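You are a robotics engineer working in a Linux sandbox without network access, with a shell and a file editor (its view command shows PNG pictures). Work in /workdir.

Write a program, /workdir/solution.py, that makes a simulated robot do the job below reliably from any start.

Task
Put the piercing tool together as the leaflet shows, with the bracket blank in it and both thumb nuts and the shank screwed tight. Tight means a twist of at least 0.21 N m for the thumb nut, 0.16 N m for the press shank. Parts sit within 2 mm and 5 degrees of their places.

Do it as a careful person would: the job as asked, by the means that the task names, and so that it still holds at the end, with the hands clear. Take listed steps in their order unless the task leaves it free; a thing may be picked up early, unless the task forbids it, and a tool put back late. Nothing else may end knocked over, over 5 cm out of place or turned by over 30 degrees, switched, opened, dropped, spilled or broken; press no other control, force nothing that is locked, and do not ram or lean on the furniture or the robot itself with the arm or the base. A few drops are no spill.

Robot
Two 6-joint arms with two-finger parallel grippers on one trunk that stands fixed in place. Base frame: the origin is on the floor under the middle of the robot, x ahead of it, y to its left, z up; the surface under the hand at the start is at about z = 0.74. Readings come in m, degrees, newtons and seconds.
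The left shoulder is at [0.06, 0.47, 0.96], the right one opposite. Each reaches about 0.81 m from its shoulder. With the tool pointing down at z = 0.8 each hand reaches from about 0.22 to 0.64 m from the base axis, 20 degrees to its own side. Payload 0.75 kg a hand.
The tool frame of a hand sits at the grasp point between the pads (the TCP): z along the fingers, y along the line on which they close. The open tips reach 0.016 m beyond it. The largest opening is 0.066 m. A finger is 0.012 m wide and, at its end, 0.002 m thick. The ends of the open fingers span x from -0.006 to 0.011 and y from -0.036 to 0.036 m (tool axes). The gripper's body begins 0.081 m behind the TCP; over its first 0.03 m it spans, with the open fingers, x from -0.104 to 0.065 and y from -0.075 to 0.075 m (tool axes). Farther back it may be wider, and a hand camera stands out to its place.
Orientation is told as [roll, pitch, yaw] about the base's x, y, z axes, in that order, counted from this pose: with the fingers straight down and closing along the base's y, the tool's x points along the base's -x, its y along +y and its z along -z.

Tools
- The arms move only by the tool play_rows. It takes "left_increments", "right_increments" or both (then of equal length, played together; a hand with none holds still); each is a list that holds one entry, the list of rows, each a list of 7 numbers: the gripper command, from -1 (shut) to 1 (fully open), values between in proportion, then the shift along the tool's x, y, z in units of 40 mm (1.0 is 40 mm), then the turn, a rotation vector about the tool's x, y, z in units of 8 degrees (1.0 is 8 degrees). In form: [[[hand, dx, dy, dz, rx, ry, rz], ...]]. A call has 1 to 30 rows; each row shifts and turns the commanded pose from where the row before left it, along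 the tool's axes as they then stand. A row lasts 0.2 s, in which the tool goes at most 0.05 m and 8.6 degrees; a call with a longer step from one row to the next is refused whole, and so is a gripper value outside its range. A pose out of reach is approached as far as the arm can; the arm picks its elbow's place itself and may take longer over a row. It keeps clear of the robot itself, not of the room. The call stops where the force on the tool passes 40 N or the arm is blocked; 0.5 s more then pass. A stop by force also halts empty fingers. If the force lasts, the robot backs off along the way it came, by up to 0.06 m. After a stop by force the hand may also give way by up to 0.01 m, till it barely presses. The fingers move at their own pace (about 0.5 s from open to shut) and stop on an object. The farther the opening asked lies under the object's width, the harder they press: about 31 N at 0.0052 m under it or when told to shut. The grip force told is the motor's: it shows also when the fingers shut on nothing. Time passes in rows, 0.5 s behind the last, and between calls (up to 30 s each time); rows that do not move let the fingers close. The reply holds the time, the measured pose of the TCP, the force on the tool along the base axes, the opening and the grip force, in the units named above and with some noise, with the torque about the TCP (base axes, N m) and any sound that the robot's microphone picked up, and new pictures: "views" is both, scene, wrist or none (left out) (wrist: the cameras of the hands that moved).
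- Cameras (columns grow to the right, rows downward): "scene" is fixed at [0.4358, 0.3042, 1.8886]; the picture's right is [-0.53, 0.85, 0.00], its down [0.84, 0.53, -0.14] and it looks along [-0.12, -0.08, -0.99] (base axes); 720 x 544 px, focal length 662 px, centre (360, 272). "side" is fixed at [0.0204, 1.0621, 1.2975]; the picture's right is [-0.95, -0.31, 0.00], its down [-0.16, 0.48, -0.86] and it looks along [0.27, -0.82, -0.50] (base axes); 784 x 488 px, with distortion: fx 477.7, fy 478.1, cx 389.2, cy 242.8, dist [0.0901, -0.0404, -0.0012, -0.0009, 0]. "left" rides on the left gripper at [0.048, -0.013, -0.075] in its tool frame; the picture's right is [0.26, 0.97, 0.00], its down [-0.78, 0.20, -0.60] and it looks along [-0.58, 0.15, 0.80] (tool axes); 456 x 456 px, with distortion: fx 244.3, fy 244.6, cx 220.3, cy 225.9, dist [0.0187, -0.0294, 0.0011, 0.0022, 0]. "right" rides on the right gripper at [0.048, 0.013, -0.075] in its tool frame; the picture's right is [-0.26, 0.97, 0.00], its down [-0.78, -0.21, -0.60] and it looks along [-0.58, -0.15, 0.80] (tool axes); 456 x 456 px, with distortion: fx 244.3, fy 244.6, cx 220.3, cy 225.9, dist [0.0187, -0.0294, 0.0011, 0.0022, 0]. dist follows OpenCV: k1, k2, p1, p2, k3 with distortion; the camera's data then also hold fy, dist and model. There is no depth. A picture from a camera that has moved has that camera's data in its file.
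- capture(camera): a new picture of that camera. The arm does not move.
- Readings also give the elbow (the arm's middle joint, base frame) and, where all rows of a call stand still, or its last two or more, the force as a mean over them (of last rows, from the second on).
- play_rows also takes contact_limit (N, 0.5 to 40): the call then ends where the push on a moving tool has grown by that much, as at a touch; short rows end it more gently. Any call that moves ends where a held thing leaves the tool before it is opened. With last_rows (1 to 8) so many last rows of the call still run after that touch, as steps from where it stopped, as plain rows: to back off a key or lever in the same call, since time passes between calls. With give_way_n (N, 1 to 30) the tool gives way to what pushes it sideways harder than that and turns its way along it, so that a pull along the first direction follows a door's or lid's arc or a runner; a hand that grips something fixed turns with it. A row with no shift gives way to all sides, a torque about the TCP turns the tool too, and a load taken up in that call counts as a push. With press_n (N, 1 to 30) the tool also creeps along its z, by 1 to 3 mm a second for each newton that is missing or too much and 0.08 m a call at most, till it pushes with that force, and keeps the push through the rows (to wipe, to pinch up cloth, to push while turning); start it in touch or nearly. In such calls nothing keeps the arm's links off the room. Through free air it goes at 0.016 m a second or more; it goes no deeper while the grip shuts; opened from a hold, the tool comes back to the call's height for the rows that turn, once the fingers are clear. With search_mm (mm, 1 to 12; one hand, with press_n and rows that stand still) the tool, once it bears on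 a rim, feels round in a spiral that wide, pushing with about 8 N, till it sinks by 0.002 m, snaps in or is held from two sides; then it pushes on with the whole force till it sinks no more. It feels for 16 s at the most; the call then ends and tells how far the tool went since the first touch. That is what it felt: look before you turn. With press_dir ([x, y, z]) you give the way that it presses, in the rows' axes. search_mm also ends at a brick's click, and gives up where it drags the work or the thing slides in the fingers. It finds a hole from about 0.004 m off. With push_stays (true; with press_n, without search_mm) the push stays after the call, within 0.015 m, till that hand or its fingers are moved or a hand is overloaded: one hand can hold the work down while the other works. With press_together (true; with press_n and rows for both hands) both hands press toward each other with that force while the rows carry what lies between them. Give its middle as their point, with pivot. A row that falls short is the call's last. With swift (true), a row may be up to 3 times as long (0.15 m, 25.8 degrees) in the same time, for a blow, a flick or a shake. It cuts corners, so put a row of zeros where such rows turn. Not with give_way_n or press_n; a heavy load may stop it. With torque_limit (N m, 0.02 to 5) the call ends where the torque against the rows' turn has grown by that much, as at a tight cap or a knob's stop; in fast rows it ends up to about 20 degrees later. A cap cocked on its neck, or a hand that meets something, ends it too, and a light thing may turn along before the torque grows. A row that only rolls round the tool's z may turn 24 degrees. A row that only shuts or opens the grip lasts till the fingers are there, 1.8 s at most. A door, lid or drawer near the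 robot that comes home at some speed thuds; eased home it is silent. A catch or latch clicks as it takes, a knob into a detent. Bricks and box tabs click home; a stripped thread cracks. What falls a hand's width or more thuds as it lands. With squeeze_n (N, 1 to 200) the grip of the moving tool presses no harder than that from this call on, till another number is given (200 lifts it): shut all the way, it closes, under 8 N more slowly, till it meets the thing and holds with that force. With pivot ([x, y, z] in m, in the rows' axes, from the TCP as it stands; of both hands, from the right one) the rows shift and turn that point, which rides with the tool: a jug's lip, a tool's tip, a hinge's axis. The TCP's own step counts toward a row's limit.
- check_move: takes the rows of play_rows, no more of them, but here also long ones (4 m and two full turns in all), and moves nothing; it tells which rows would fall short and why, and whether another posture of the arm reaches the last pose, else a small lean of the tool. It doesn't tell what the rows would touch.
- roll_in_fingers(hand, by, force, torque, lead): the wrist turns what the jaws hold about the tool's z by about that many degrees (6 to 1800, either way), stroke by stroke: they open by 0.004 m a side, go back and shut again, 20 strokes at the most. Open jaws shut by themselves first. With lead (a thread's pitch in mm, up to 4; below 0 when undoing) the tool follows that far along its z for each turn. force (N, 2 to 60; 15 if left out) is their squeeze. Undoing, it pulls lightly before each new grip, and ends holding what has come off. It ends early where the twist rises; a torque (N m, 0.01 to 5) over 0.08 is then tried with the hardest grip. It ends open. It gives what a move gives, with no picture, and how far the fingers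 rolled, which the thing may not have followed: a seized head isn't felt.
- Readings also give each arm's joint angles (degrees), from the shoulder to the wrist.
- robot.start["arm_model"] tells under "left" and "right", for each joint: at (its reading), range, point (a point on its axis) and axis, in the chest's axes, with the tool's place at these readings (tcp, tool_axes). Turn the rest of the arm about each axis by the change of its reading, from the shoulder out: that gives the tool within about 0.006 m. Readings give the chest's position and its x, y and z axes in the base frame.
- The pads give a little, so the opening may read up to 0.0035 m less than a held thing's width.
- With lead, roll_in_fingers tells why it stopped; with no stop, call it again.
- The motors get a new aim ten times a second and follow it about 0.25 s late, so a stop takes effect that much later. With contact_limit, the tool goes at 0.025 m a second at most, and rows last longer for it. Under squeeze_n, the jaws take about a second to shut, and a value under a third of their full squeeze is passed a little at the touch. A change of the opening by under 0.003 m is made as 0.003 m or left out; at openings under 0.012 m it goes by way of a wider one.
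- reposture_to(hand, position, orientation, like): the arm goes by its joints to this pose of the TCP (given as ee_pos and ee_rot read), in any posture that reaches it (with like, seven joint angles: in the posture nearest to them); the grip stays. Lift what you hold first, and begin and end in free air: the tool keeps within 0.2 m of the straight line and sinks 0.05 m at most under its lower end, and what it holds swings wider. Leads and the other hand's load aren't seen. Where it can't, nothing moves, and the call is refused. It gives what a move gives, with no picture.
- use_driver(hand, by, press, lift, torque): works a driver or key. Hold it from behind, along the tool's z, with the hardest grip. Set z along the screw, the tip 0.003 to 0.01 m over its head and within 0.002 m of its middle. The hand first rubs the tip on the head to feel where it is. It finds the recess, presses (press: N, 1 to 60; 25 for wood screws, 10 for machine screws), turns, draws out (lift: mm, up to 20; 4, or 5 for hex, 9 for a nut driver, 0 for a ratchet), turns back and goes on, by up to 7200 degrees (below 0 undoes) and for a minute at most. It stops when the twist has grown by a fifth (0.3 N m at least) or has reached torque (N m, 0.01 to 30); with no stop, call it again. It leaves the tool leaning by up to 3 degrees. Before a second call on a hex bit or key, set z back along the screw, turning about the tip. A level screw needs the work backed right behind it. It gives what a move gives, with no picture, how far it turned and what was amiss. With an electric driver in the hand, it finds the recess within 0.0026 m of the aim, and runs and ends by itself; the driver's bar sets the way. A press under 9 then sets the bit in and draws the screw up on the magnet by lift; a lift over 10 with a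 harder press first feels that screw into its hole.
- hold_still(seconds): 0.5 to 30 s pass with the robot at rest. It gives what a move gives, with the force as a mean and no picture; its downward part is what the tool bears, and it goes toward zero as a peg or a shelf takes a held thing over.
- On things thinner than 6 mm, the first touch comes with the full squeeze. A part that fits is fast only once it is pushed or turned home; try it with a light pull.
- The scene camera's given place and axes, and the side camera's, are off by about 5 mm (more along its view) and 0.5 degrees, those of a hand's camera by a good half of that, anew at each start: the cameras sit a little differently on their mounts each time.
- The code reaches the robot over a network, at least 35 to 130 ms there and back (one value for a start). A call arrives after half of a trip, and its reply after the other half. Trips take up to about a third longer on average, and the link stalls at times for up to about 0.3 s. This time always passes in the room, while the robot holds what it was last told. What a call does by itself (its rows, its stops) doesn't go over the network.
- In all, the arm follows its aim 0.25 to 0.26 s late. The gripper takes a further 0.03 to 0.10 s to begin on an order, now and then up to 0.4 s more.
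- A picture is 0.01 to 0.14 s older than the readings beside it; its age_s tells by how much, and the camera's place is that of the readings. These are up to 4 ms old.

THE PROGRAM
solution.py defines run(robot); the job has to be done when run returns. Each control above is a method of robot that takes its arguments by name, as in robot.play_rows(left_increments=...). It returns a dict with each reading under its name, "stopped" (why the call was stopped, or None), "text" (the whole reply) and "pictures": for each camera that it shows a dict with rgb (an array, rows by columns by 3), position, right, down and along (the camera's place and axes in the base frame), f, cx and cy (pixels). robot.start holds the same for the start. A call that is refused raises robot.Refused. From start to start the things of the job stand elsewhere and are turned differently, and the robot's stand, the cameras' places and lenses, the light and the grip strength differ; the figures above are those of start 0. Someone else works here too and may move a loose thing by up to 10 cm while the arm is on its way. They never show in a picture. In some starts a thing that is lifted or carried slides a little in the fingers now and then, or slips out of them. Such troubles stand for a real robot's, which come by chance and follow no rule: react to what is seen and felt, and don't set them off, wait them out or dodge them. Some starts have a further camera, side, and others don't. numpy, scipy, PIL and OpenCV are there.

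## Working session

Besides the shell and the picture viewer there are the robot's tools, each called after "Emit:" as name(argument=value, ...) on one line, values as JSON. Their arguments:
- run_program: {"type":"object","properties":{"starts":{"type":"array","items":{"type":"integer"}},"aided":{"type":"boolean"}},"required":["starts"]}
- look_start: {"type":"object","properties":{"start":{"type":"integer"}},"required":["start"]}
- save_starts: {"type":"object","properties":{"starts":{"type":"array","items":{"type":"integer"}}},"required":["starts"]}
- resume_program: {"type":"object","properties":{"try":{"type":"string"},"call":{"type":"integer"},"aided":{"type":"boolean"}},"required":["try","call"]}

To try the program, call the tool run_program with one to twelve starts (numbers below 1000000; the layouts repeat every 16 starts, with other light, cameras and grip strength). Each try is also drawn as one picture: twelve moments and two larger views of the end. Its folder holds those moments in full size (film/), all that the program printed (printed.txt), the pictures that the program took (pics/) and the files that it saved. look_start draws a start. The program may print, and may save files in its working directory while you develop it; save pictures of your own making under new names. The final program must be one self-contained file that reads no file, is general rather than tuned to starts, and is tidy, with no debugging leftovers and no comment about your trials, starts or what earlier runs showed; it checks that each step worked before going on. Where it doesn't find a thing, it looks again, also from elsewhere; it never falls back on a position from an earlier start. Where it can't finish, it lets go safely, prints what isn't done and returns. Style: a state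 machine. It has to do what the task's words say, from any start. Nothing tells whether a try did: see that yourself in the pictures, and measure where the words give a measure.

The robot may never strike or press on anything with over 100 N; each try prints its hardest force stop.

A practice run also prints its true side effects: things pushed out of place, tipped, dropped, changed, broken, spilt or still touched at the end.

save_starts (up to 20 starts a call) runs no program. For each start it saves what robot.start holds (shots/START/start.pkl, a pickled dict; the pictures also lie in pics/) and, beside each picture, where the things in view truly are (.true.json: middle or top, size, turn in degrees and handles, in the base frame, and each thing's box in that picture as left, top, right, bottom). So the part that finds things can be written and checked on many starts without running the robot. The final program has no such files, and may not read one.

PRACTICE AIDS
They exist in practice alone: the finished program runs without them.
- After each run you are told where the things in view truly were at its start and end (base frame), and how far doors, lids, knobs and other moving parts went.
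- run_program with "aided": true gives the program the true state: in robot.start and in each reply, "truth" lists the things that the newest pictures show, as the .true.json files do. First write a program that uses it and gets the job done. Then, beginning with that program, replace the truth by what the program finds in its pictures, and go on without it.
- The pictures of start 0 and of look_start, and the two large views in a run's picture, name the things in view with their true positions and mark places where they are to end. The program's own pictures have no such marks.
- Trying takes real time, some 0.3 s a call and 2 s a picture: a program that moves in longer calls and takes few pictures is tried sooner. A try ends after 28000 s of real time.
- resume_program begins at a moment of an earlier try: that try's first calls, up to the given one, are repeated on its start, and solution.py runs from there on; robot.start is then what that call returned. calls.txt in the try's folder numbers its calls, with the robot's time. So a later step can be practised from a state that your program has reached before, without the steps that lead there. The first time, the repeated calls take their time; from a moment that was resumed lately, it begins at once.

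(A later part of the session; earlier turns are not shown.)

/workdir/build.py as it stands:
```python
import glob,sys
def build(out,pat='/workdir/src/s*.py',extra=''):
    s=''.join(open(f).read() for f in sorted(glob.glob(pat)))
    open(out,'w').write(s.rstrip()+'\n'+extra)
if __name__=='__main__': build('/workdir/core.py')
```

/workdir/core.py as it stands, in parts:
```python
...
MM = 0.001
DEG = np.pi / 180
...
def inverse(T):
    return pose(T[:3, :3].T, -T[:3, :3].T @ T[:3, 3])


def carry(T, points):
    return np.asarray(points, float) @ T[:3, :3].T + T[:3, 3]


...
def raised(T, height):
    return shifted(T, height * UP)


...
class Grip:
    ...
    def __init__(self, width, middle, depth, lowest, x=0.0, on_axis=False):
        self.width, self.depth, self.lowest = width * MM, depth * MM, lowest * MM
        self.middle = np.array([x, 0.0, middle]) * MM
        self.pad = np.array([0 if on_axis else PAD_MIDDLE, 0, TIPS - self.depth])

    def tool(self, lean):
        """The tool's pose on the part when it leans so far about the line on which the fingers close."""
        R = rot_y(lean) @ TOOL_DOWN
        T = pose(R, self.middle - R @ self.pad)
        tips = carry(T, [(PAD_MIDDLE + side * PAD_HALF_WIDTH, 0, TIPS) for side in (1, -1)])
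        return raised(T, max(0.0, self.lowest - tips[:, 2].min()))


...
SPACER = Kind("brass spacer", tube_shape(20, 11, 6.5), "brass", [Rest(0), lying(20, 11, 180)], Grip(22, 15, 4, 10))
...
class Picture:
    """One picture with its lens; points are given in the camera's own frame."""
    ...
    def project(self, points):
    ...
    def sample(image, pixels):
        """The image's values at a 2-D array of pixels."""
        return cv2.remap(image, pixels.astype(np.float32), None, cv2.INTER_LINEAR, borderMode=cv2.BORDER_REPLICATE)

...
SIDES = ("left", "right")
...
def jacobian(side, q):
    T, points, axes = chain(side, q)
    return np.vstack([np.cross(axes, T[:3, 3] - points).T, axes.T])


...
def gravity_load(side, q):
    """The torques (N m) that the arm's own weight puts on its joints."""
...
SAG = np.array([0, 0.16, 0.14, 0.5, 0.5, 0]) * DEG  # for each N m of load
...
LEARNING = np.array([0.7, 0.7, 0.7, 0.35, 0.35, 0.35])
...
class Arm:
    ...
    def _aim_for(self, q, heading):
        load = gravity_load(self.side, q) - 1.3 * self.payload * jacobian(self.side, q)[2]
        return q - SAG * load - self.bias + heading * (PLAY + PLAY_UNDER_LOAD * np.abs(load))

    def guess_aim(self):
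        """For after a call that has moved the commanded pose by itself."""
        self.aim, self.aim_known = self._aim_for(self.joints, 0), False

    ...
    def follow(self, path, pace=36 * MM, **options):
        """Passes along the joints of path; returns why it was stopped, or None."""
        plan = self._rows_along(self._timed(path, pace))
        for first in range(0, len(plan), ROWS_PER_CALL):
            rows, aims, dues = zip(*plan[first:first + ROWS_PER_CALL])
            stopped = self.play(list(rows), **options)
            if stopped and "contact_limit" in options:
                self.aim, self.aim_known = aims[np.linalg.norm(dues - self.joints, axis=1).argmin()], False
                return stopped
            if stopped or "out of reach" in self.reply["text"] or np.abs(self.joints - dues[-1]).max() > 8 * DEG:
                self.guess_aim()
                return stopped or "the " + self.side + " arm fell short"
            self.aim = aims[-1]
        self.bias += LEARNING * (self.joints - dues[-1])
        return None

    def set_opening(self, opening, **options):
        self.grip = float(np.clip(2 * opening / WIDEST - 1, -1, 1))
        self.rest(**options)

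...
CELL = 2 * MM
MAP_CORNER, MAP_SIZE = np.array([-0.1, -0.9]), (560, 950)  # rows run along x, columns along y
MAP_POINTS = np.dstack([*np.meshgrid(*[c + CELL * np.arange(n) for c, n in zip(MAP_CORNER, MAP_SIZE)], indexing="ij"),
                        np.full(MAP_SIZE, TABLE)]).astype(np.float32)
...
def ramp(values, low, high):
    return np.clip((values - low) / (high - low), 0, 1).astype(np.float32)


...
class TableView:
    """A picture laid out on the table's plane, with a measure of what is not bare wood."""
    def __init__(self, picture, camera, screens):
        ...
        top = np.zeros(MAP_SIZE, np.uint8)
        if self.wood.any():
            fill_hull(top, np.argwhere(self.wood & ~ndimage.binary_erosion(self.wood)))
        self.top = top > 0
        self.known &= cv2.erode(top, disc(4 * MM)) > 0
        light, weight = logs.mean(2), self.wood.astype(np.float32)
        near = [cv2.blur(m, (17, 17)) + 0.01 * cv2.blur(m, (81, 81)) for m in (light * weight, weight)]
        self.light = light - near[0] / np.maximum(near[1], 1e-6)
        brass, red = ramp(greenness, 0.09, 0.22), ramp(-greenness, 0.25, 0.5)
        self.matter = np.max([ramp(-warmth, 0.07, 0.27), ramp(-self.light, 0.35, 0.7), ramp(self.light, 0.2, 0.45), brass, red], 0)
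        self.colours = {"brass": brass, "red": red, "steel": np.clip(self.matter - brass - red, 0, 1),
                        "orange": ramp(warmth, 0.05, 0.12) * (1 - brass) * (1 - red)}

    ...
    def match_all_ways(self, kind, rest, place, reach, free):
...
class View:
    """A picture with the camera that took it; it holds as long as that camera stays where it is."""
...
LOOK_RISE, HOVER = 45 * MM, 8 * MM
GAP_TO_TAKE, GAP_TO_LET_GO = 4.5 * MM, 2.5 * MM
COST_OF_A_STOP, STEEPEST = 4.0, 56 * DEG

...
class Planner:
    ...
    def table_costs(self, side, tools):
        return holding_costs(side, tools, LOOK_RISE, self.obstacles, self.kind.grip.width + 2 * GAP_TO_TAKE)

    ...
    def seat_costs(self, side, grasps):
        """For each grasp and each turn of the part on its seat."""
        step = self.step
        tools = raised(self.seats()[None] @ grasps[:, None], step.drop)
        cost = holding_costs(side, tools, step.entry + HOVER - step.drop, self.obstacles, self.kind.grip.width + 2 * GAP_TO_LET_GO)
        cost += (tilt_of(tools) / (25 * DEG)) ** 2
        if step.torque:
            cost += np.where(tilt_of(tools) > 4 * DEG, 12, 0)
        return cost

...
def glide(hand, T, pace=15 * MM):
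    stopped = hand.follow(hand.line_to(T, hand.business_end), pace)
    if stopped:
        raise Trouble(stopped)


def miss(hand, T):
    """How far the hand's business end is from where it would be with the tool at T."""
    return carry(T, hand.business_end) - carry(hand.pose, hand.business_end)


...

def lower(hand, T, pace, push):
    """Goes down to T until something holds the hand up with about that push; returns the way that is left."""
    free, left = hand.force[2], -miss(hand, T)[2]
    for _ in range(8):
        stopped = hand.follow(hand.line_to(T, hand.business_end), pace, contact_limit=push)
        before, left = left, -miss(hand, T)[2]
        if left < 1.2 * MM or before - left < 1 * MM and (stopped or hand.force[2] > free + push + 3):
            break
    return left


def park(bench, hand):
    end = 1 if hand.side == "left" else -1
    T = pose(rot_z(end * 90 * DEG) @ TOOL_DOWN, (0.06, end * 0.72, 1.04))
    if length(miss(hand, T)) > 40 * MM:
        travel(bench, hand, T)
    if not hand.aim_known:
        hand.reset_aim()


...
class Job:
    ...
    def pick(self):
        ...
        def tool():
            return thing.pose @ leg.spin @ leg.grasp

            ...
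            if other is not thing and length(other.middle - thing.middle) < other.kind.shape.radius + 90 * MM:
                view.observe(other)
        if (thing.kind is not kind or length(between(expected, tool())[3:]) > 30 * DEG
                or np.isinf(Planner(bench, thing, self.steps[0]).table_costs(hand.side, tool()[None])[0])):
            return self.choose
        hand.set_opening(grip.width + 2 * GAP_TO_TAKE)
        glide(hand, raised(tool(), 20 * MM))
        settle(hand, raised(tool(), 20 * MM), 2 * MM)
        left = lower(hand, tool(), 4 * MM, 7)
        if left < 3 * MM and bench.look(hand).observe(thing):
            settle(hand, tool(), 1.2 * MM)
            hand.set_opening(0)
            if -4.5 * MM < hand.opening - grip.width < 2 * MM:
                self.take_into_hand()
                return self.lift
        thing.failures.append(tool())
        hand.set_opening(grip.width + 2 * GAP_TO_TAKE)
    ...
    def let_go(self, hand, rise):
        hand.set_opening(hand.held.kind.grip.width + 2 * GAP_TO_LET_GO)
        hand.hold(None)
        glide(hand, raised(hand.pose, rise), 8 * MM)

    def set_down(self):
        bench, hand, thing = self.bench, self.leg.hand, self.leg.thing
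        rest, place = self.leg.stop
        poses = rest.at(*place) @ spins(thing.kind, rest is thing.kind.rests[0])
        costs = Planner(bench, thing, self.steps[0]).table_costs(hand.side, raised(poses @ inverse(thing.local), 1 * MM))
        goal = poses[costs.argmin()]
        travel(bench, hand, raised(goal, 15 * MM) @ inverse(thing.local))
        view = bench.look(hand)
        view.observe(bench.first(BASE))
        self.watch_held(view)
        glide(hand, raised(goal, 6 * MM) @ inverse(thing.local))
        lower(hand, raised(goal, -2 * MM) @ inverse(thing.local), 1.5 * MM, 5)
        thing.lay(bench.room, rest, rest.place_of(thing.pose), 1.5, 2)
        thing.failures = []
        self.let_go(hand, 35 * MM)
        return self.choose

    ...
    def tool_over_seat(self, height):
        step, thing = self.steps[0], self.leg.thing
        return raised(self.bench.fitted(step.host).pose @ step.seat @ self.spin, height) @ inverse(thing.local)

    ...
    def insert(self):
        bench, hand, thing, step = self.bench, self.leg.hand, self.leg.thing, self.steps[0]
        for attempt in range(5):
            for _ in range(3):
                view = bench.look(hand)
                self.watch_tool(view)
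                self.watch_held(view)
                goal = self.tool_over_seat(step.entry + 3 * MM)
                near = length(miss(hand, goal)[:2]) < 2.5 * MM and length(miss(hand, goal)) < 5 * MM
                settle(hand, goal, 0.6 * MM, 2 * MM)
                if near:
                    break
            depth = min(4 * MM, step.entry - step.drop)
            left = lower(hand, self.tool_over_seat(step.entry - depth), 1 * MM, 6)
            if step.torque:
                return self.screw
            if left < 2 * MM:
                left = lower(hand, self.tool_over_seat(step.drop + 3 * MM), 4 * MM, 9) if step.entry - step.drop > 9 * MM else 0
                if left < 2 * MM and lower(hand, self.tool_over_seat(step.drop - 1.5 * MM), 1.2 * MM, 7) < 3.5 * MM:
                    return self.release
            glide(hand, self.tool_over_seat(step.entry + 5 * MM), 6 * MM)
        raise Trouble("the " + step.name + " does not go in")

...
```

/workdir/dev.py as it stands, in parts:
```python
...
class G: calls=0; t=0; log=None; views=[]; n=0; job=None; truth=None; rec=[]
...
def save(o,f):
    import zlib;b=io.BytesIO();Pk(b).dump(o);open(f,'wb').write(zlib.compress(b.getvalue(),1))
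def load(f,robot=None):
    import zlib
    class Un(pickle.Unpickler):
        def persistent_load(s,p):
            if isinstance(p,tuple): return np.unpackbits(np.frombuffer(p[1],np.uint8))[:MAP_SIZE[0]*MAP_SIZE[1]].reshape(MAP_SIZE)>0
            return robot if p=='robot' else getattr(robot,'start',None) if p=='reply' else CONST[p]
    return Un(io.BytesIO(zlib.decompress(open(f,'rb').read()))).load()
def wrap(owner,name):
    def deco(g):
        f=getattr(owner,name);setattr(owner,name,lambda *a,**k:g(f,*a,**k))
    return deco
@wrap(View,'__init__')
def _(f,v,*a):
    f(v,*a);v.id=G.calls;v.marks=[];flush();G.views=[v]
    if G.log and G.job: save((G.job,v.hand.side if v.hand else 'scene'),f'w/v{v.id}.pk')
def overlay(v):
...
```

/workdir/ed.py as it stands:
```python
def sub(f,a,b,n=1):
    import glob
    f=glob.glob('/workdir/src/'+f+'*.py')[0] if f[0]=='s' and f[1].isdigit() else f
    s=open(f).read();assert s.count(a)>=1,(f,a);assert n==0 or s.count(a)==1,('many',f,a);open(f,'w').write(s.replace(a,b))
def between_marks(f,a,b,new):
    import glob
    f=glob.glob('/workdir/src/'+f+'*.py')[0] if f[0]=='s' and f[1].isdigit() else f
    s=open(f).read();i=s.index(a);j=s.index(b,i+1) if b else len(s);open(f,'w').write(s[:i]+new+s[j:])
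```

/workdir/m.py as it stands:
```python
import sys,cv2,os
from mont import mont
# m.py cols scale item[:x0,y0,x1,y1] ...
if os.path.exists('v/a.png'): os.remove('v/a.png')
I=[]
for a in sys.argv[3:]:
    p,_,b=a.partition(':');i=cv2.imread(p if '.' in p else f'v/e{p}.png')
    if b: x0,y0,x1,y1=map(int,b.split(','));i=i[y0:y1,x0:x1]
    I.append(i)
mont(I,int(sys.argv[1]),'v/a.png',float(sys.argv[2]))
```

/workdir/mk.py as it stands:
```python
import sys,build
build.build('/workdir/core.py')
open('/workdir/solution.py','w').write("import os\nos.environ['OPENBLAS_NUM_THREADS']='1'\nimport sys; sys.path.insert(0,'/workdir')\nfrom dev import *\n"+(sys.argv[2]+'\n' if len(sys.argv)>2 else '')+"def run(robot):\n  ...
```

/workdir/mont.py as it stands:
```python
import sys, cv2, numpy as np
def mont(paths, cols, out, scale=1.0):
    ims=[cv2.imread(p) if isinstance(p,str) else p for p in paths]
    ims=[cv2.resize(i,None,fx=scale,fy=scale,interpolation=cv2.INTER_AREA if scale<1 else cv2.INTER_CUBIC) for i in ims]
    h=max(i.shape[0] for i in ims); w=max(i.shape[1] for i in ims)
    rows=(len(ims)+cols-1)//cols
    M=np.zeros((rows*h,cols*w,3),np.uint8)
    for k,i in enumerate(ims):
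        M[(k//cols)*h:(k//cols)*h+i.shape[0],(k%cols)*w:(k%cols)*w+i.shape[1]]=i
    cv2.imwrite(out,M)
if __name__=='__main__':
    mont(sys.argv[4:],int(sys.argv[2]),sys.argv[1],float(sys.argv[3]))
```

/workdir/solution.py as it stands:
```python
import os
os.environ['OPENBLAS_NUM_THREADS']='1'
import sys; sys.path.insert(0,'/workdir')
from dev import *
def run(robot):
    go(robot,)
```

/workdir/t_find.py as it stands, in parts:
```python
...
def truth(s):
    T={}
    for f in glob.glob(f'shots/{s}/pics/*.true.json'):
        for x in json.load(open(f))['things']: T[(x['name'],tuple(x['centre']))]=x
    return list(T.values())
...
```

```bash
cd /workdir && tail -n 32 runs/010_start1/log.txt | cut -c1-200 | head -22; echo; grep -n "plan\|survey" runs/010_start4/log.txt | tail -8 | cut -c1-250; echo; sed -n '/STATE choose punch plate/,$p' runs/010_start7/log.txt | cut -c1-200 | head -40
```

```text
[31 109s] STATE choose die plate cpu 12
[32 114s]    move l 597.7 off [ 1.8 -0.3 -0.8  0.3 -0.1  0.2] F [0.2 3.1 0.7] b [-0.1  0.1  0.2 -0.  -0.2 -0.2] 
[33 114s]    survey33 0.2s +  - 
[33 114s]    plan die plate(242,330,105) 0.0s left lean -0 cost 0.7 stop None
[33 114s] STATE pick die plate cpu 12
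[34 115s]    grip l 66.0 -> 65.9 0.1 
[35 121s]    move l 490.9 off [ 0.8  1.  -1.4  0.2  0.1  0. ] F [0.1 0.2 0.5] b [ 0.1  0.4  0.1  0.  -0.2 -0.2] 
[36 122s]    see36 base True 0.76 n1372 d2.8 [ 1.4 -3.5 -1.8  0.2  0.1 -0. ]
[36 122s]    see36 die plate True 0.73 n2011 d5.7 [-5.2  0.2  2.  -0.3 -0.1  0.2]
[36 122s]    see36 punch plate True 0.78 n289 d1.4 [-3.5  0.5 -0.4 -0.  -0.   0. ]
[37 123s]    grip l 27.0 -> 27.0 0.2 
[38 124s]    move l 23.0 off [-0.3  0.6  0.3 -0.   0.   0. ] F [0.7 0.6 0.8] b [ 0.1  0.3  0.2  0.  -0.2 -0.1] 
[39 126s]    move l 20.4 off [ 0.3 -0.3  0.6 -0.1 -0.1 -0.4] F [ 0.6 -0.8  1. ] b [ 0.1  0.2  0.1 -0.  -0.2  0.1] 7 
[40 127s]    see40 die plate True 0.65 n2422 d2.0 [-0.3  0.1  0.5 -0.1 -0.4  0.2]
[41 128s]    grip l 0.0 -> 17.8 29.0 
[41 128s] STATE lift die plate cpu 13
[42 130s]    move l 29.9 off [ 0.9 -0.9  0.1 -0.1 -0.1 -0.1] F [-0.1 -0.5 -9.8] b [ 0.1  0.2  0.1 -0.  -0.2  0.1] 
[43 131s]    see43 die plate True 0.71 n1963 d0.5 [ 0.1  0.2 -0.1 -0.5 -0.1 -0.3]
[43 131s] STATE bring die plate cpu 13
[44 134s]    reply play_rows ['heard: thud', 'stopped in row 13 (left hand): the held thing left the tool; the commanded pose is now the measured one']
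[44 134s]    move l 222.5 off [ 0.2  0.7 71.1  0.1 -0.2  0.4] F [ 0.8 -0.1  0.4] b [ 0.1  0.2  0.1 -0.  -0.2  0.1] stopped in row 13 
[44 134s] EXC Traceback (most recent call last):

71:[53 125s]    plan die bush(412,62) 0.1s left lean 6 cost 2.4 stop None
107:[76 169s]    survey76 0.2s +  - 
108:[76 169s]    plan die bush(412,62) 0.1s left lean 6 cost 2.3 stop None
156:[107 216s]    survey107 0.2s +  - 
157:[107 216s]    plan blank(425,619,-164) 0.0s left lean -3 cost 2.1 stop None
196:[132 259s]    survey132 0.2s +  - 
197:[132 259s]    plan spacer(337,115) 0.1s left lean -0 cost 0.0 stop None
234:[160 319s]    survey160 0.2s +  - 

[281 518s] STATE choose punch plate cpu 27
[282 523s]    move l 656.1 off [ 1.5  1.   0.8 -0.   0.   0.2] F [1.1 3.3 0.6] b [-0.2 -0.  -0.3  0.   0.5 -0.3] 
[284 524s]    survey284 0.2s +  - 
[284 524s]    plan punch plate(688,542,65) 0.0s left lean 26 cost 3.2 stop None
[284 524s] STATE pick punch plate cpu 28
[285 526s]    grip l 66.0 -> 65.9 0.1 
[286 532s]    move l 692.0 off [ 0.2 -2.6  0.4 -0.2 -0.1  0. ] F [-5.3  0.   1.2] b [-0.1 -0.  -0.  -0.1  0.  -0.1] 
[287 533s]    see287 punch plate True 0.90 n1003 d0.8 [ 0.   2.8  0.   0.1  0.1 -0.1]
[288 535s]    grip l 49.0 -> 49.0 0.0 
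[289 536s]    move l 25.5 off [-2.9  1.3 -2.9 -0.1  0.7  0.2] F [-1.  -0.1  2.1] b [-0.   0.   0.2 -0.1  0.1  0. ] 
[290 537s]    move l 4.3 off [-1.6  0.9 -2.4  0.2  0.5  0.1] F [ 1.1 -0.3 -2.2] b [-0.   0.2  0.2 -0.1  0.2  0. ] 
[291 537s]    move l 3.0 off [-0.3  0.6 -0.4 -0.2  0.  -0. ] F [-2.4  0.5 -0.9] b [ 0.1  0.1  0.4 -0.2  0.1  0.1] 
[292 539s]    move l 19.6 off [ 0.8 -0.8  9.3 -0.2 -0.3 -0.3] F [ 1.7 -0.9 -0.8] b [ 0.1  0.1  0.4 -0.2  0.1  0.1] 7 stopped in row 5 (
[293 541s]    move l 9.4 off [-1.3 -0.5  3.1 -0.   0.1 -0.3] F [ 1.6  0.2 -0.5] b [ 0.1 -0.6  1.3 -0.2  0.   0.1] 7 
[294 542s]    move l 3.5 off [-0.6 -0.2  3.5 -0.1 -0.2 -0.2] F [ 3.4  1.  -1. ] b [ 0.1 -0.6  1.3 -0.2  0.   0.1] 7 stopped in row 1 (
[295 542s]    grip l 49.0 -> 49.0 0.1 
[296 544s]    move l 45.0 off [ 1.  -0.6 10.3 -0.2 -0.6 -0.3] F [-0.5 -0.3 -2.4] b [ 0.1 -1.5  1.7 -0.2 -0.   0.3] 
[296 544s] STATE choose punch plate cpu 28
[297 551s]    move l 686.9 off [-3.4 12.7 11.3 -0.1  0.5 -0.4] F [0.  2.6 1. ] b [ 0.3  0.2 -1.2 -0.1  0.7  0.5] 
[299 552s]    survey299 0.2s +  - 
[299 552s]    plan punch plate(688,544,65) 0.0s left lean -26 cost 3.4 stop None
[299 552s] STATE pick punch plate cpu 29
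[300 553s]    grip l 66.0 -> 65.9 0.1 
[301 559s]    move l 695.8 off [ 0.9 -2.1 -0.6 -0.1  0.1 -0.3] F [-4.7  0.   1.1] b [-0.1  0.3 -0.6 -0.1  0.1  0.1] 
[302 560s]    see302 punch plate True 0.95 n722 d1.1 [ 0.4  1.2 -0.3 -0.1 -0.3 -0.1]
[303 561s]    grip l 49.0 -> 49.0 0.1 
[304 562s]    move l 25.0 off [-2.9  1.1 -1.5 -0.2  0.6 -0.1] F [-1.  -1.2  1.3] b [ 0.   0.1  0.1 -0.2  0.1  0.2] 
[305 563s]    move l 3.3 off [ 0.4 -0.4  1.3 -0.1  0.  -0. ] F [1.9 0.6 0.6] b [ 0.   0.1 -0.2 -0.2  0.2  0.3] 
[306 565s]    move l 20.9 off [ 0.4 -1.9 14.9 -0.1 -0.4  0. ] F [ 3.9  0.3 -0.6] b [ 0.   0.1 -0.2 -0.2  0.2  0.3] 7 stopped in row 3 (
[307 566s]    move l 15.0 off [ 0.8 -1.3 13.7 -0.3 -0.4  0.4] F [ 5.1 -0.4 -0.9] b [ 0.   0.1 -0.2 -0.2  0.2  0.3] 7 stopped in row 4 (
[308 567s]    move l 13.8 off [-1.1 -1.  12.5 -0.4  0.2  0.6] F [ 4.3  0.  -0.3] b [ 0.   0.1 -0.2 -0.2  0.2  0.3] 7 stopped in row 3 (
[309 569s]    move l 12.6 off [-1.   0.4 16.2 -0.1  0.5  0.6] F [3.3 0.4 0. ] b [ 0.   0.1 -0.2 -0.2  0.2  0.3] 7 stopped in row 3 (
[310 569s]    grip l 49.0 -> 49.0 0.0 
[311 571s]    move l 45.0 off [ 1.3  1.3 13.1  0.4 -0.   0.1] F [ 0.   0.1 -2.2] b [-0.   0.  -1.7 -0.1  1.   0.6] 
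[311 571s] STATE choose punch plate cpu 29
[312 577s]    move l 681.0 off [ 1.5 -1.4  6.6 -0.6  0.6  0.4] F [0.8 3.2 1.4] b [-0.6  0.1 -2.6  0.   1.6  0.2] 
[314 578s]    survey314 0.2s +  - 
[314 578s]    plan punch plate(688,545,65) 0.0s left lean 26 cost 4.7 stop None
[314 578s] STATE pick punch plate cpu 29
[315 579s]    grip l 66.0 -> 65.9 0.0 
```

```bash
cd /workdir && grep -n "survey" runs/010_start4/log.txt | cut -c1-520 | head -8; echo; tail -n 42 runs/010_start7/log.txt | cut -c1-200 | head -30; ls runs/010_start4/w | grep ^o | sort -V | head -20 | tr '\n' ' '
```

```text
4:[6 14s]    survey6 4.6s + leaflet(706,309,-90) base(474,203,-89) top plate(573,-187,45) punch plate(513,519,91) die plate(358,403,120) block(475,-19,90) blank(416,614,-164) shank/(326,-148,72) nut(359,-12) nut(573,97) spacer(329,110) die spring(286,547) die spring(598,389) punch/(441,-141,-117) punch/(420,-19,-139) die bush(363,190) die bush(402,59) - 
27:[24 76s]    survey24 2.2s + top plate(584,-181,45) punch plate(522,526,91) die plate(366,407,120) block(485,-15,90) blank(425,619,-164) shank/(337,-144,-109) nut(371,-7) nut(585,103) spacer(339,114) die spring(296,551) die spring(607,395) punch/(453,-135,-117) punch/(431,-13,-139) die bush(372,195) die bush(412,62) - 
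29:[25 76s]    survey25 0.2s +  - 
69:[53 125s]    survey53 0.2s +  - 
107:[76 169s]    survey76 0.2s +  - 
156:[107 216s]    survey107 0.2s +  - 
196:[132 259s]    survey132 0.2s +  - 
234:[160 319s]    survey160 0.2s +  - 

[360 664s]    move l 5.2 off [-1.7 -0.2 -2.7  0.   0.3  0.1] F [-4.8 -0.6  1.1] b [-0.1  0.2 -0.4 -0.1  0.3  0.3] 
[361 664s]    move l 3.1 off [-0.4 -0.1 -1.7  0.   0.   0.1] F [-2.5  0.2 -1. ] b [-0.1  0.3 -0.3 -0.1  0.3  0.2] 
[362 665s]    move l 1.9 off [ 0.4  0.6  1.7 -0.  -0.   0.2] F [ 5.  -0.1 -1.9] b [-0.   0.3 -0.7 -0.1  0.4  0.2] 
[363 666s]    move l 1.9 off [-0.9  0.4 -0.9 -0.   0.1 -0.2] F [ 9.5 -0.5 -2.3] b [ 0.   0.1 -0.1 -0.1  0.2  0.3] 
[364 668s]    move l 19.1 off [-0.2  0.4 13.8 -0.2 -0.2 -0.1] F [ 3.5  0.2 -1.2] b [ 0.   0.1 -0.1 -0.1  0.2  0.3] 7 stopped in row 3 (
[365 669s]    move l 13.8 off [-0.3  0.1 11.1  0.1 -0.1 -0.2] F [ 3.5  0.4 -1. ] b [ 0.   0.1 -0.1 -0.1  0.2  0.3] 7 stopped in row 4 (
[366 671s]    move l 11.1 off [ 0.1  0.3  9.1  0.1 -0.2 -0.2] F [ 5.5  0.2 -1.3] b [ 0.   0.1 -0.1 -0.1  0.2  0.3] 7 stopped in row 3 (
[367 672s]    move l 9.1 off [ 0.1 -0.3  8.5 -0.  -0.1  0. ] F [-0.6 -0.9  0.3] b [ 0.   0.1 -0.1 -0.1  0.2  0.3] 7 stopped in row 3 (
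[368 673s]    grip l 49.0 -> 49.0 0.2 
[369 674s]    move l 45.0 off [ 1.4 -0.1  8.5 -0.1 -0.6  0.3] F [ 0.2 -0.3 -2.6] b [ 0.  -0.3 -0.5 -0.1  0.4  0.2] 
[369 674s] STATE choose punch plate cpu 32
[370 680s]    move l 686.1 off [-0.5  0.8  2.  -0.5  0.1  0.6] F [0.8 2.6 0.2] b [ 0.   0.  -1.  -0.1  0.7  0. ] 
[372 681s]    survey372 0.2s +  - 
[372 681s]    plan punch plate(688,545,65) 0.0s left lean 26 cost 7.7 stop None
[372 681s] STATE pick punch plate cpu 32
[373 682s]    grip l 66.0 -> 65.9 0.0 
[374 689s]    move l 690.2 off [-0.5 -1.2 -0.6 -0.4 -0.1  0.1] F [-5.8  0.1  0.8] b [-0.  -0.2  0.3 -0.1 -0.1 -0.1] 
[375 690s]    see375 punch plate True 0.92 n1024 d0.5 [-0.1 -0.1  0.1  0.1  0.1  0. ]
[376 691s]    grip l 49.0 -> 49.0 0.0 
[377 693s]    move l 24.6 off [ 2.3 -0.5 -0.5 -0.1 -0.2 -0.3] F [ 1.8 -0.5  0.5] b [-0.   0.3 -0.5 -0.2 -0.   0.1] 
[378 694s]    move l 2.3 off [-0.4  0.3  0.2  0.1  0.1 -0. ] F [-2.5 -0.3 -1.8] b [-0.   0.3 -0.5 -0.2  0.   0.1] 
[379 696s]    move l 20.1 off [-3.  -0.4 -0.4 -0.1  0.9 -0.3] F [-3.1 -0.6  3.4] b [-0.   0.1 -0.2 -0.3  0.2  0.4] 7 
[380 697s]    see380 punch plate True 0.88 n1215 d1.1 [ 0.1 -0.  -0.  -0.1  0.2 -0. ]
[381 698s]    move l 3.1 off [-0.5 -0.6 -0.2 -0.1  0.1  0.2] F [-4.5 -0.3  0.7] b [-0.   0.1 -0.2 -0.3  0.3  0.3] 
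[382 699s]    grip l 0.0 -> 39.7 31.4 
[382 699s] STATE lift punch plate cpu 33
[383 701s]    move l 30.0 off [ -9.2   0.3 -28.2  -0.    2.5   0.2] F [ 16.8  -1.3 -12.3] b [-0.   1.8  0.  -0.3  0.2  0.2] 
[384 702s]    see384 punch plate True 0.92 n1088 d0.2 [-0.1 -0.  -0.2 -0.   0.6  0.1]
[384 702s] STATE bring punch plate cpu 33
[385 703s]    reply play_rows ['stops so far: 1, the hardest at 40 N', 'stopped in row 4 (left hand): the force on the tool passed its limit at 40 N (the readings are from after the stop); the command
o6.jpg o9.jpg o11.jpg o13.jpg o17.jpg o19.jpg o22.jpg o24.jpg o25.jpg o28.jpg o32.jpg o36.jpg o38.jpg o42.jpg o50.jpg o53.jpg o56.jpg o60.jpg o64.jpg o66.jpg 
```

```bash
cd /workdir && ls runs/010_start7/film | tail -4; python m.py 2 0.7 runs/010_start7/w/o384.jpg runs/010_start7/film/$(ls runs/010_start7/film | grep scene | tail -1) runs/010_start4/w/o24.jpg:300,100,1300,1000 runs/010_start4/w/o160.jpg:300,100,1300,1000; python - <<'E'
import pickle
from dev import *
R=pickle.load(open('runs/010_start7/rec.pkl','rb'))
for r in R[-5:]: print(r['call'],r['q']/DEG,r['goal']/DEG,r['aim']/DEG,gravity_load('left',r['q']),r['f'])
E
```

```text
08_471s.png
09_552s.png
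10_626s.png
11_703s.png
378 [ -1.3  66.   37.7  25.7  68.6 103.4] [ -1.3  66.   37.8  25.6  68.5 103.3] [ -1.3  64.2  37.2  25.9  68.5 103.2] [ 0.   9.4  3.4 -0.2  0.  -0. ] [-2.5 -0.3 -1.8]
379 [ -1.3  67.3  39.1  25.9  66.3 102.6] [ -1.3  67.5  38.7  26.2  65.8 101.9] [ -1.3  66.6  39.3  26.4  65.8 101.8] [ 0.   9.4  3.4 -0.2  0.  -0. ] [-3.1 -0.6  3.4]
381 [ -1.4  67.3  39.1  26.1  65.6 101.7] [ -1.3  67.3  39.1  26.2  65.5 101.8] [ -1.3  65.6  38.9  26.6  65.3 101.5] [ 0.   9.4  3.4 -0.2  0.   0. ] [-4.5 -0.3  0.7]
383 [ -1.4  66.6  39.8  25.6  67.9 102.7] [ -1.4  64.2  39.5  25.6  68.1 103. ] [ -1.4  60.6  39.6  26.3  67.8 102.7] [ 0.   9.4  3.4 -0.2  0.  -0. ] [ 16.8  -1.3 -12.3]
385 [ -1.4  64.9  43.1  25.2  68.6 103. ] [ -27.1   31.5   82.9  -27.8   57.2 -106. ] [ -1.3  60.9  42.3  25.9  68.3 102.8] [ 0.   9.3  3.3 -0.2 -0.  -0. ] [-8.1  0.3  0.2][ WARN:0@0.015] global loadsave.cpp:275 findDecoder imread_('v/eruns/010_start7/film/.png'): can't open/read file: check file path/integrity
Traceback (most recent call last):
  File "/workdir/m.py", line 10, in <module>
    mont(I,int(sys.argv[1]),'v/a.png',float(sys.argv[2]))
    ~~~~^^^^^^^^^^^^^^^^^^^^^^^^^^^^^^^^^^^^^^^^^^^^^^^^^
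  File "/workdir/mont.py", line 4, in mont
    ims=[cv2.resize(i,None,fx=scale,fy=scale,interpolation=cv2.INTER_AREA if scale<1 else cv2.INTER_CUBIC) for i in ims]
         ~~~~~~~~~~^^^^^^^^^^^^^^^^^^^^^^^^^^^^^^^^^^^^^^^^^^^^^^^^^^^^^^^^^^^^^^^^^^^^^^^^^^^^^^^^^^^^^^^
cv2.error: OpenCV(4.12.0) /io/opencv/modules/imgproc/src/resize.cpp:4208: error: (-215:Assertion failed) !ssize.empty() in function 'resize'
```

```bash
cd /workdir && python m.py 2 0.7 runs/010_start7/w/o384.jpg runs/010_start4/w/o24.jpg:300,100,1300,1000 && python - <<'E'
from t_find import truth
import numpy as np
S=[np.array([.06,.47]),np.array([.06,-.47])]
for s in range(16):
    T=truth(s);o=[]
    for n in ('die plate','punch plate','top plate'):
        for t in T:
            if t['name']==n:
                c=np.array(t['centre'][:2]);k=int(c[1]<0);d=c-S[k];o.append(f"{n[:3]} {'LR'[k]} r{np.hypot(*d):.2f} rel{(t['yaw']-np.degrees(np.arctan2(d[1],d[0]))+90)%180-90:4.0f}");break
    print(s,' | '.join(o))
E
grep -h "survey.*base" runs/010*/log.txt | cut -c1-90; grep -h -A1 "STATE lift die plate" runs/010*/log.txt | cut -c1-150
```

```text
0 die L r0.25 rel -70 | pun L r0.45 rel -51 | top R r0.62 rel  52
1 die L r0.23 rel -37 | pun L r0.38 rel  35 | top R r0.51 rel  41
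2 die L r0.40 rel -71 | pun L r0.66 rel -33 | top R r0.55 rel -37
3 die L r0.42 rel -67 | pun L r0.57 rel -41 | top R r0.50 rel  55
4 die L r0.31 rel -49 | pun L r0.47 rel  83 | top R r0.59 rel  16
5 die L r0.34 rel  10 | pun L r0.53 rel -87 | top R r0.57 rel  77
6 die L r0.37 rel   8 | pun L r0.40 rel -23 | top R r0.44 rel -10
7 die L r0.40 rel  15 | pun L r0.63 rel  58 | top R r0.69 rel  50
8 die L r0.29 rel -60 | pun L r0.46 rel -64 | top R r0.60 rel  10
9 die R r0.50 rel  21 | pun L r0.41 rel  31 | top R r0.61 rel  33
10 die L r0.22 rel -61 | pun L r0.38 rel  37 | top R r0.51 rel  59
11 die L r0.31 rel -79 | pun L r0.51 rel  72 | top R r0.62 rel -72
12 die L r0.32 rel   6 | pun L r0.49 rel  87 | top R r0.56 rel  15
13 die L r0.40 rel -20 | pun L r0.46 rel -70 | top R r0.45 rel  75
14 die L r0.31 rel -26 | pun L r0.50 rel -88 | top R r0.57 rel  58
15 die L r0.43 rel  12 | pun L r0.47 rel  54 | top R r0.48 rel  34
[6 13s]    survey6 4.7s + leaflet(611,196,-89) base(386,150,-89) top plate(486,-29,97) pun
[6 14s]    survey6 4.4s + leaflet(630,149,-89) base(398,162,-89) top plate(503,-187,73) pu
[6 14s]    survey6 4.6s + leaflet(706,309,-90) base(474,203,-89) top plate(573,-187,45) pu
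[6 14s]    survey6 4.5s + leaflet(716,145,-91) base(483,156,-91) punch plate(688,541,64) d
[40 129s] STATE lift die plate cpu 13
[41 131s]    move l 29.6 off [ 0.1  0.7 -0.9  0.1 -0.2  0.5] F [ -0.7  -0.1 -10.3] b [ 0.2  0.2  0.1  0.2 -0.1  0.1] 
--
[41 128s] STATE lift die plate cpu 13
[42 130s]    move l 29.9 off [ 0.9 -0.9  0.1 -0.1 -0.1 -0.1] F [-0.1 -0.5 -9.8] b [ 0.1  0.2  0.1 -0.  -0.2  0.1] 
--
[34 93s] STATE lift die plate cpu 11
[35 95s]    move l 29.4 off [ 2.6 -0.6  1.5 -0.1 -0.5  0. ] F [ 1.  -0.2 -9. ] b [-0.  -0.1  0.1  0.1  0.1 -0.1] 
--
[35 94s] STATE lift die plate cpu 11
[36 96s]    move l 30.0 off [ 1.6  0.1  0.4  0.  -0.4  0. ] F [-0.7  0.6 -9. ] b [-0.2 -0.1  0.1 -0.1  0.1  0. ] 
```

View /workdir/v/a.png

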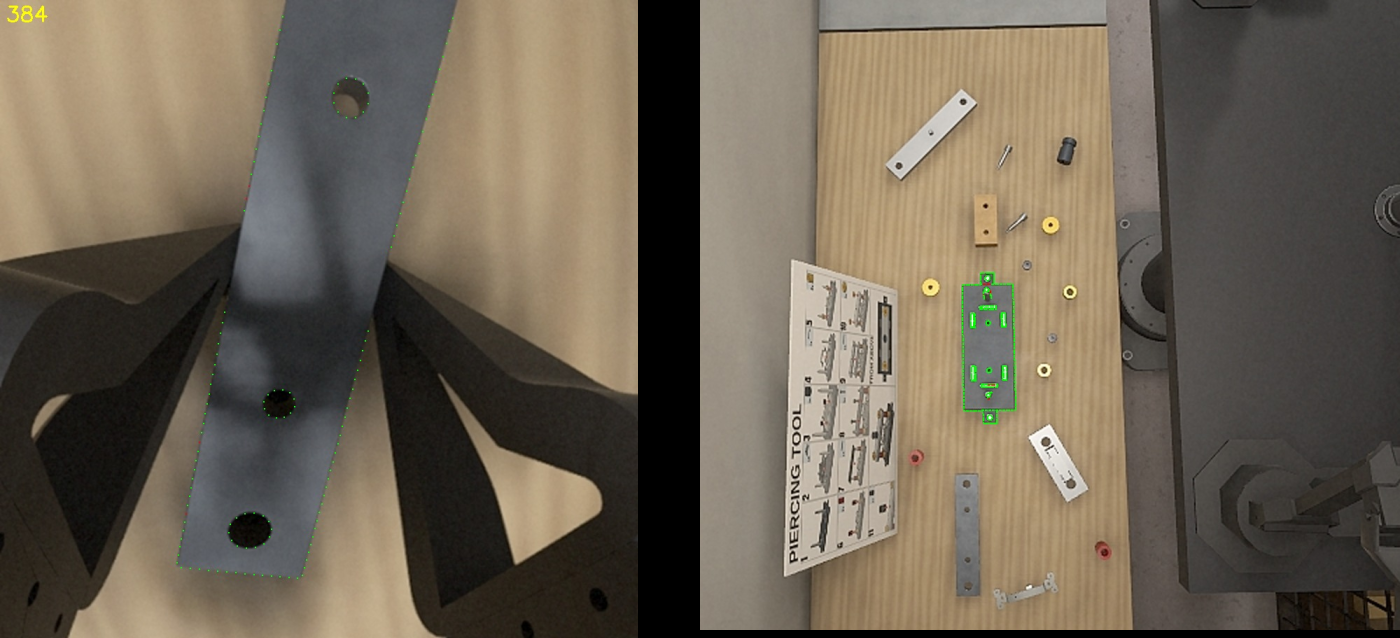

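```bash
cd /workdir && ls runs/010_start4/pics | head -12 | tr '\n' ' '; cat >> dev.py <<'E'

class FakeRobot:
    is_robot=True;start=None
def view_at(run,n):
    """the job and the view as they were at picture n of a run"""
    import json
    job,side=load(f'/workdir/runs/{run}/w/v{n}.pk',FakeRobot());b=job.bench
    f=glob.glob(f'/workdir/runs/{run}/pics/{n:03d}_{side}.png')
    d=json.load(open(f[0][:-3]+'json')) if os.path.exists(f[0][:-3]+'json') else json.load(open(f'/workdir/runs/{run}/pics/000_{side}.json'))
    d['rgb']=cv2.imread(f[0])[:,:,::-1]
    return job,View(b,b.scene_camera if side=='scene' else b.hands[SIDES.index(side)].camera,Picture(d))
E
cat runs/010_start4/pics/024_scene.json | head -c 600
```

```text
000_left.json 000_left.png 000_right.json 000_right.png 000_scene.json 000_scene.png 000_side.json 000_side.png 008_scene.json 008_scene.png 012_right.json 012_right.png cat: runs/010_start4/pics/024_scene.json: No such file or directory
```

```bash
cd /workdir && ls runs/010_start4/pics | grep png | head -24 | tr '\n' ' '; head -30 runs/010_start4/calls.txt | tr '\n' ';'; python - <<'E'
from ed import *
sub('/workdir/dev.py',"""@wrap(View,'__init__')""","""@wrap(Picture,'__init__')
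def _(f,p,d):
    f(p,d);p.data={k:v for k,v in d.items() if k!='rgb'}
@wrap(View,'__init__')""")
sub('/workdir/dev.py',"save((G.job,v.hand.side if v.hand else 'scene'),f'w/v{v.id}.pk')","save((G.job,v.hand.side if v.hand else 'scene',v.picture.data,cv2.imencode('.png',v.picture.rgb.astype(np.uint8))[1]),f'w/v{v.id}.pk')")
between_marks('/workdir/dev.py',"    import json\n    job,side=load",None,"""    job,side,d,png=load(f'/workdir/runs/{run}/w/v{n}.pk',FakeRobot());b=job.bench;d['rgb']=cv2.imdecode(png,1)
    return job,View(b,b.scene_camera if side=='scene' else b.hands[SIDES.index(side)].camera,Picture(d))
""")
E
```

```text
000_left.png 000_right.png 000_scene.png 000_side.png 008_scene.png 012_right.png 015_right.png 017_right.png 024_left.png 027_left.png 031_left.png 034_scene.png 035_scene.png 039_left.png 043_left.png 048_left.png 051_left.png 055_left.png 065_left.png 069_scene.png 073_left.png 077_left.png 082_left.png 085_left.png 1 4.5 s play_rows;2 5.3 s reposture_to;3 11.9 s play_rows;4 13.3 s play_rows;5 14.2 s reposture_to;6 14.2 s capture;7 25.8 s play_rows;8 28.2 s play_rows;9 29.0 s play_rows;10 31.8 s play_rows;11 32.6 s play_rows;12 36.8 s play_rows;13 37.6 s play_rows;14 44.5 s play_rows;15 46.7 s play_rows;16 52.6 s play_rows;17 53.4 s play_rows;18 59.4 s play_rows;19 60.2 s play_rows;20 67.3 s play_rows;21 69.5 s play_rows;22 70.3 s play_rows;23 76.5 s play_rows;24 76.6 s capture;25 79.3 s capture;26 80.4 s play_rows;27 85.7 s play_rows;28 86.5 s play_rows;29 87.7 s play_rows;30 88.7 s play_rows;
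```

```bash
cd /workdir && cat > t_c.py <<'E'
from dev import *
import json
job,side=load('runs/010_start4/w/v25.pk',FakeRobot());b=job.bench
d=json.load(open('runs/010_start4/pics/035_scene.json'));d['rgb']=cv2.imread('runs/010_start4/pics/035_scene.png')[:,:,::-1]
P=Picture(d);t=TableView(P,b.scene_camera.pose,[])
np.set_printoptions(precision=2)
for x,y in ((.389,.249),(.339,.113)):
    r,c=np.round((np.array([x,y])-MAP_CORNER)/CELL).astype(int)
    px=P.project(carry(inverse(b.scene_camera.pose),MAP_POINTS[r:r+1,c-9:c+10].astype(float)));print(P.sample(P.rgb,px)[0].astype(int).T)
    for n,m in (('brass',t.colours['brass']),('matter',t.matter),('light',t.light)): print(n,m[r,c-9:c+10])
    f=t.match_all_ways(SPACER,SPACER.rests[0],(x,y),.01,t.known);print(f and (f.place,f.likeness))
E
python t_c.py
```

```text
[[160 159 158 145 136 246 255 172  99  84  87  79  93 172 255 232  87 114 131]
 [133 132 131 120 116 242 250 160  80  63  68  59  75 161 252 228  69  91 105]
 [ 96  95  94  81  74 193 199 113  40  31  39  26  36 116 204 184  32  61  77]]
brass [0.   0.   0.   0.   0.   0.   0.   0.11 0.42 0.72 0.71 0.87 0.53 0.13 0.   0.   0.   0.   0.  ]
matter [0.   0.   0.   0.   0.16 0.81 0.9  0.39 0.42 0.72 0.71 0.87 0.53 0.47 1.   0.89 0.   0.   0.  ]
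light [ 0.02  0.01 -0.02 -0.    0.12  0.4   0.43  0.21 -0.14 -0.43 -0.49 -0.41 -0.08  0.29  0.5   0.42  0.01 -0.15 -0.13]
((np.float64(0.387), np.float64(0.251), np.float64(0.0)), np.float32(0.9473013))
[[147 137 172 245 254 127  77  74  78  66  72 167 254 228  62  95 120 128 128]
 [118 109 146 226 250 112  60  58  62  51  58 158 250 225  45  73  96 103 102]
 [ 78  59  79 141 158  59  18  17  27  11  16  92 166 151  10  40  64  73  71]]
brass [0.   0.52 1.   1.   1.   1.   1.   1.   1.   1.   1.   1.   1.   1.   1.   0.31 0.   0.   0.  ]
matter [0.   0.52 1.   1.   1.   1.   1.   1.   1.   1.   1.   1.   1.   1.   1.   0.31 0.   0.   0.  ]
light [-0.08 -0.04  0.12  0.31  0.35  0.04 -0.3  -0.55 -0.57 -0.5  -0.11  0.26  0.44  0.35 -0.12 -0.23 -0.17 -0.09 -0.08]
((np.float64(0.339), np.float64(0.113), np.float64(0.0)), np.float32(0.94404286))
```

```bash
cd /workdir && python - <<'E'
from ed import *
between_marks('s70','def lower(','def park(','''def lower(hand, T, stride, push):
    """Goes down to T in strides, unless something holds the hand up with about that push; returns the way left."""
    bias, lag = hand.bias, push * hand.softness()
    due = left = -miss(hand, T)[2]
    while left > 0.9 * MM and left - due < lag:
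        due = max(due - stride, min(due - 1.5 * MM, 0), left - lag - stride / 2)
        glide(hand, raised(T, due), stride / 2.5)
        hand.bias, left = bias, -miss(hand, T)[2]
    return left


''')
sub('s45','''            if stopped and "contact_limit" in options:
                self.aim, self.aim_known = aims[np.linalg.norm(dues - self.joints, axis=1).argmin()], False
                return stopped
''','')
sub('s45','self.bias += LEARNING * (self.joints - dues[-1])','self.bias = self.bias + LEARNING * (self.joints - dues[-1])')
sub('s45','''        load = gravity_load(self.side, q) - 1.3 * self.payload * jacobian(self.side, q)[2]
''','''        load = gravity_load(self.side, q) - 1.3 * self.payload * jacobian(self.side, q)[2]
''')
sub('s45','''    def guess_aim(self):''','''    def softness(self):
        """How far the tool stays over its aim for each newton that holds it up."""
        return 1.3 * SAG @ jacobian(self.side, self.joints)[2] ** 2

    def guess_aim(self):''')
sub('s50','''        brass, red = ramp(greenness, 0.09, 0.22),''','''        glare = ramp(logs[..., 0], np.log(235), np.log(255))
        brass, red = ramp(greenness + 0.12 * glare, 0.09, 0.22),''')
sub('s80','''left = lower(hand, tool(), 4 * MM, 7)''','''left = lower(hand, tool(), 10 * MM, 5)''')
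sub('s80','''lower(hand, raised(goal, -2 * MM) @ inverse(thing.local), 1.5 * MM, 5)''','''lower(hand, raised(goal, -8 * MM) @ inverse(thing.local), 4 * MM, thing.kind.weight + 3)''')
between_marks('s80','''            depth = min(4 * MM''','''            glide(hand, self.tool_over_seat(step.entry + 5''','''            weight, depth = thing.kind.weight, min(4 * MM, step.entry - step.drop)
            left = lower(hand, self.tool_over_seat(step.entry - depth), 3.5 * MM, weight + 4)
            if step.torque:
                return self.screw
            if left < 2 * MM:
                left = lower(hand, self.tool_over_seat(step.drop + 2 * MM), 10 * MM, weight + 8)
                if left < 2 * MM:
                    left = lower(hand, self.tool_over_seat(step.drop - 5 * MM * (not step.drop)), 3.5 * MM, weight + 3)
                    if left < (2 if step.drop else 7) * MM:
                        return self.release
''')
sub('s80','hand.set_opening(hand.held.kind.grip.width + 2 * GAP_TO_LET_GO)','hand.set_opening(hand.held.kind.grip.to_let_go)')
sub('s80','grip.width + 2 * GAP_TO_TAKE','grip.to_take',0)
sub('s65','self.kind.grip.width + 2 * GAP_TO_TAKE','self.kind.grip.to_take')
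sub('s65','self.kind.grip.width + 2 * GAP_TO_LET_GO','self.kind.grip.to_let_go')
sub('s65','GAP_TO_TAKE, GAP_TO_LET_GO = 4.5 * MM, 2.5 * MM\n','')
sub('s27','''        self.middle = np.array([x, 0.0, middle]) * MM
''','''        self.to_take, self.to_let_go = (width + 9) * MM, max(width + 5, 23) * MM
        self.middle = np.array([x, 0.0, middle]) * MM
''')
E
python mk.py ""
```

```text
(no output)
```

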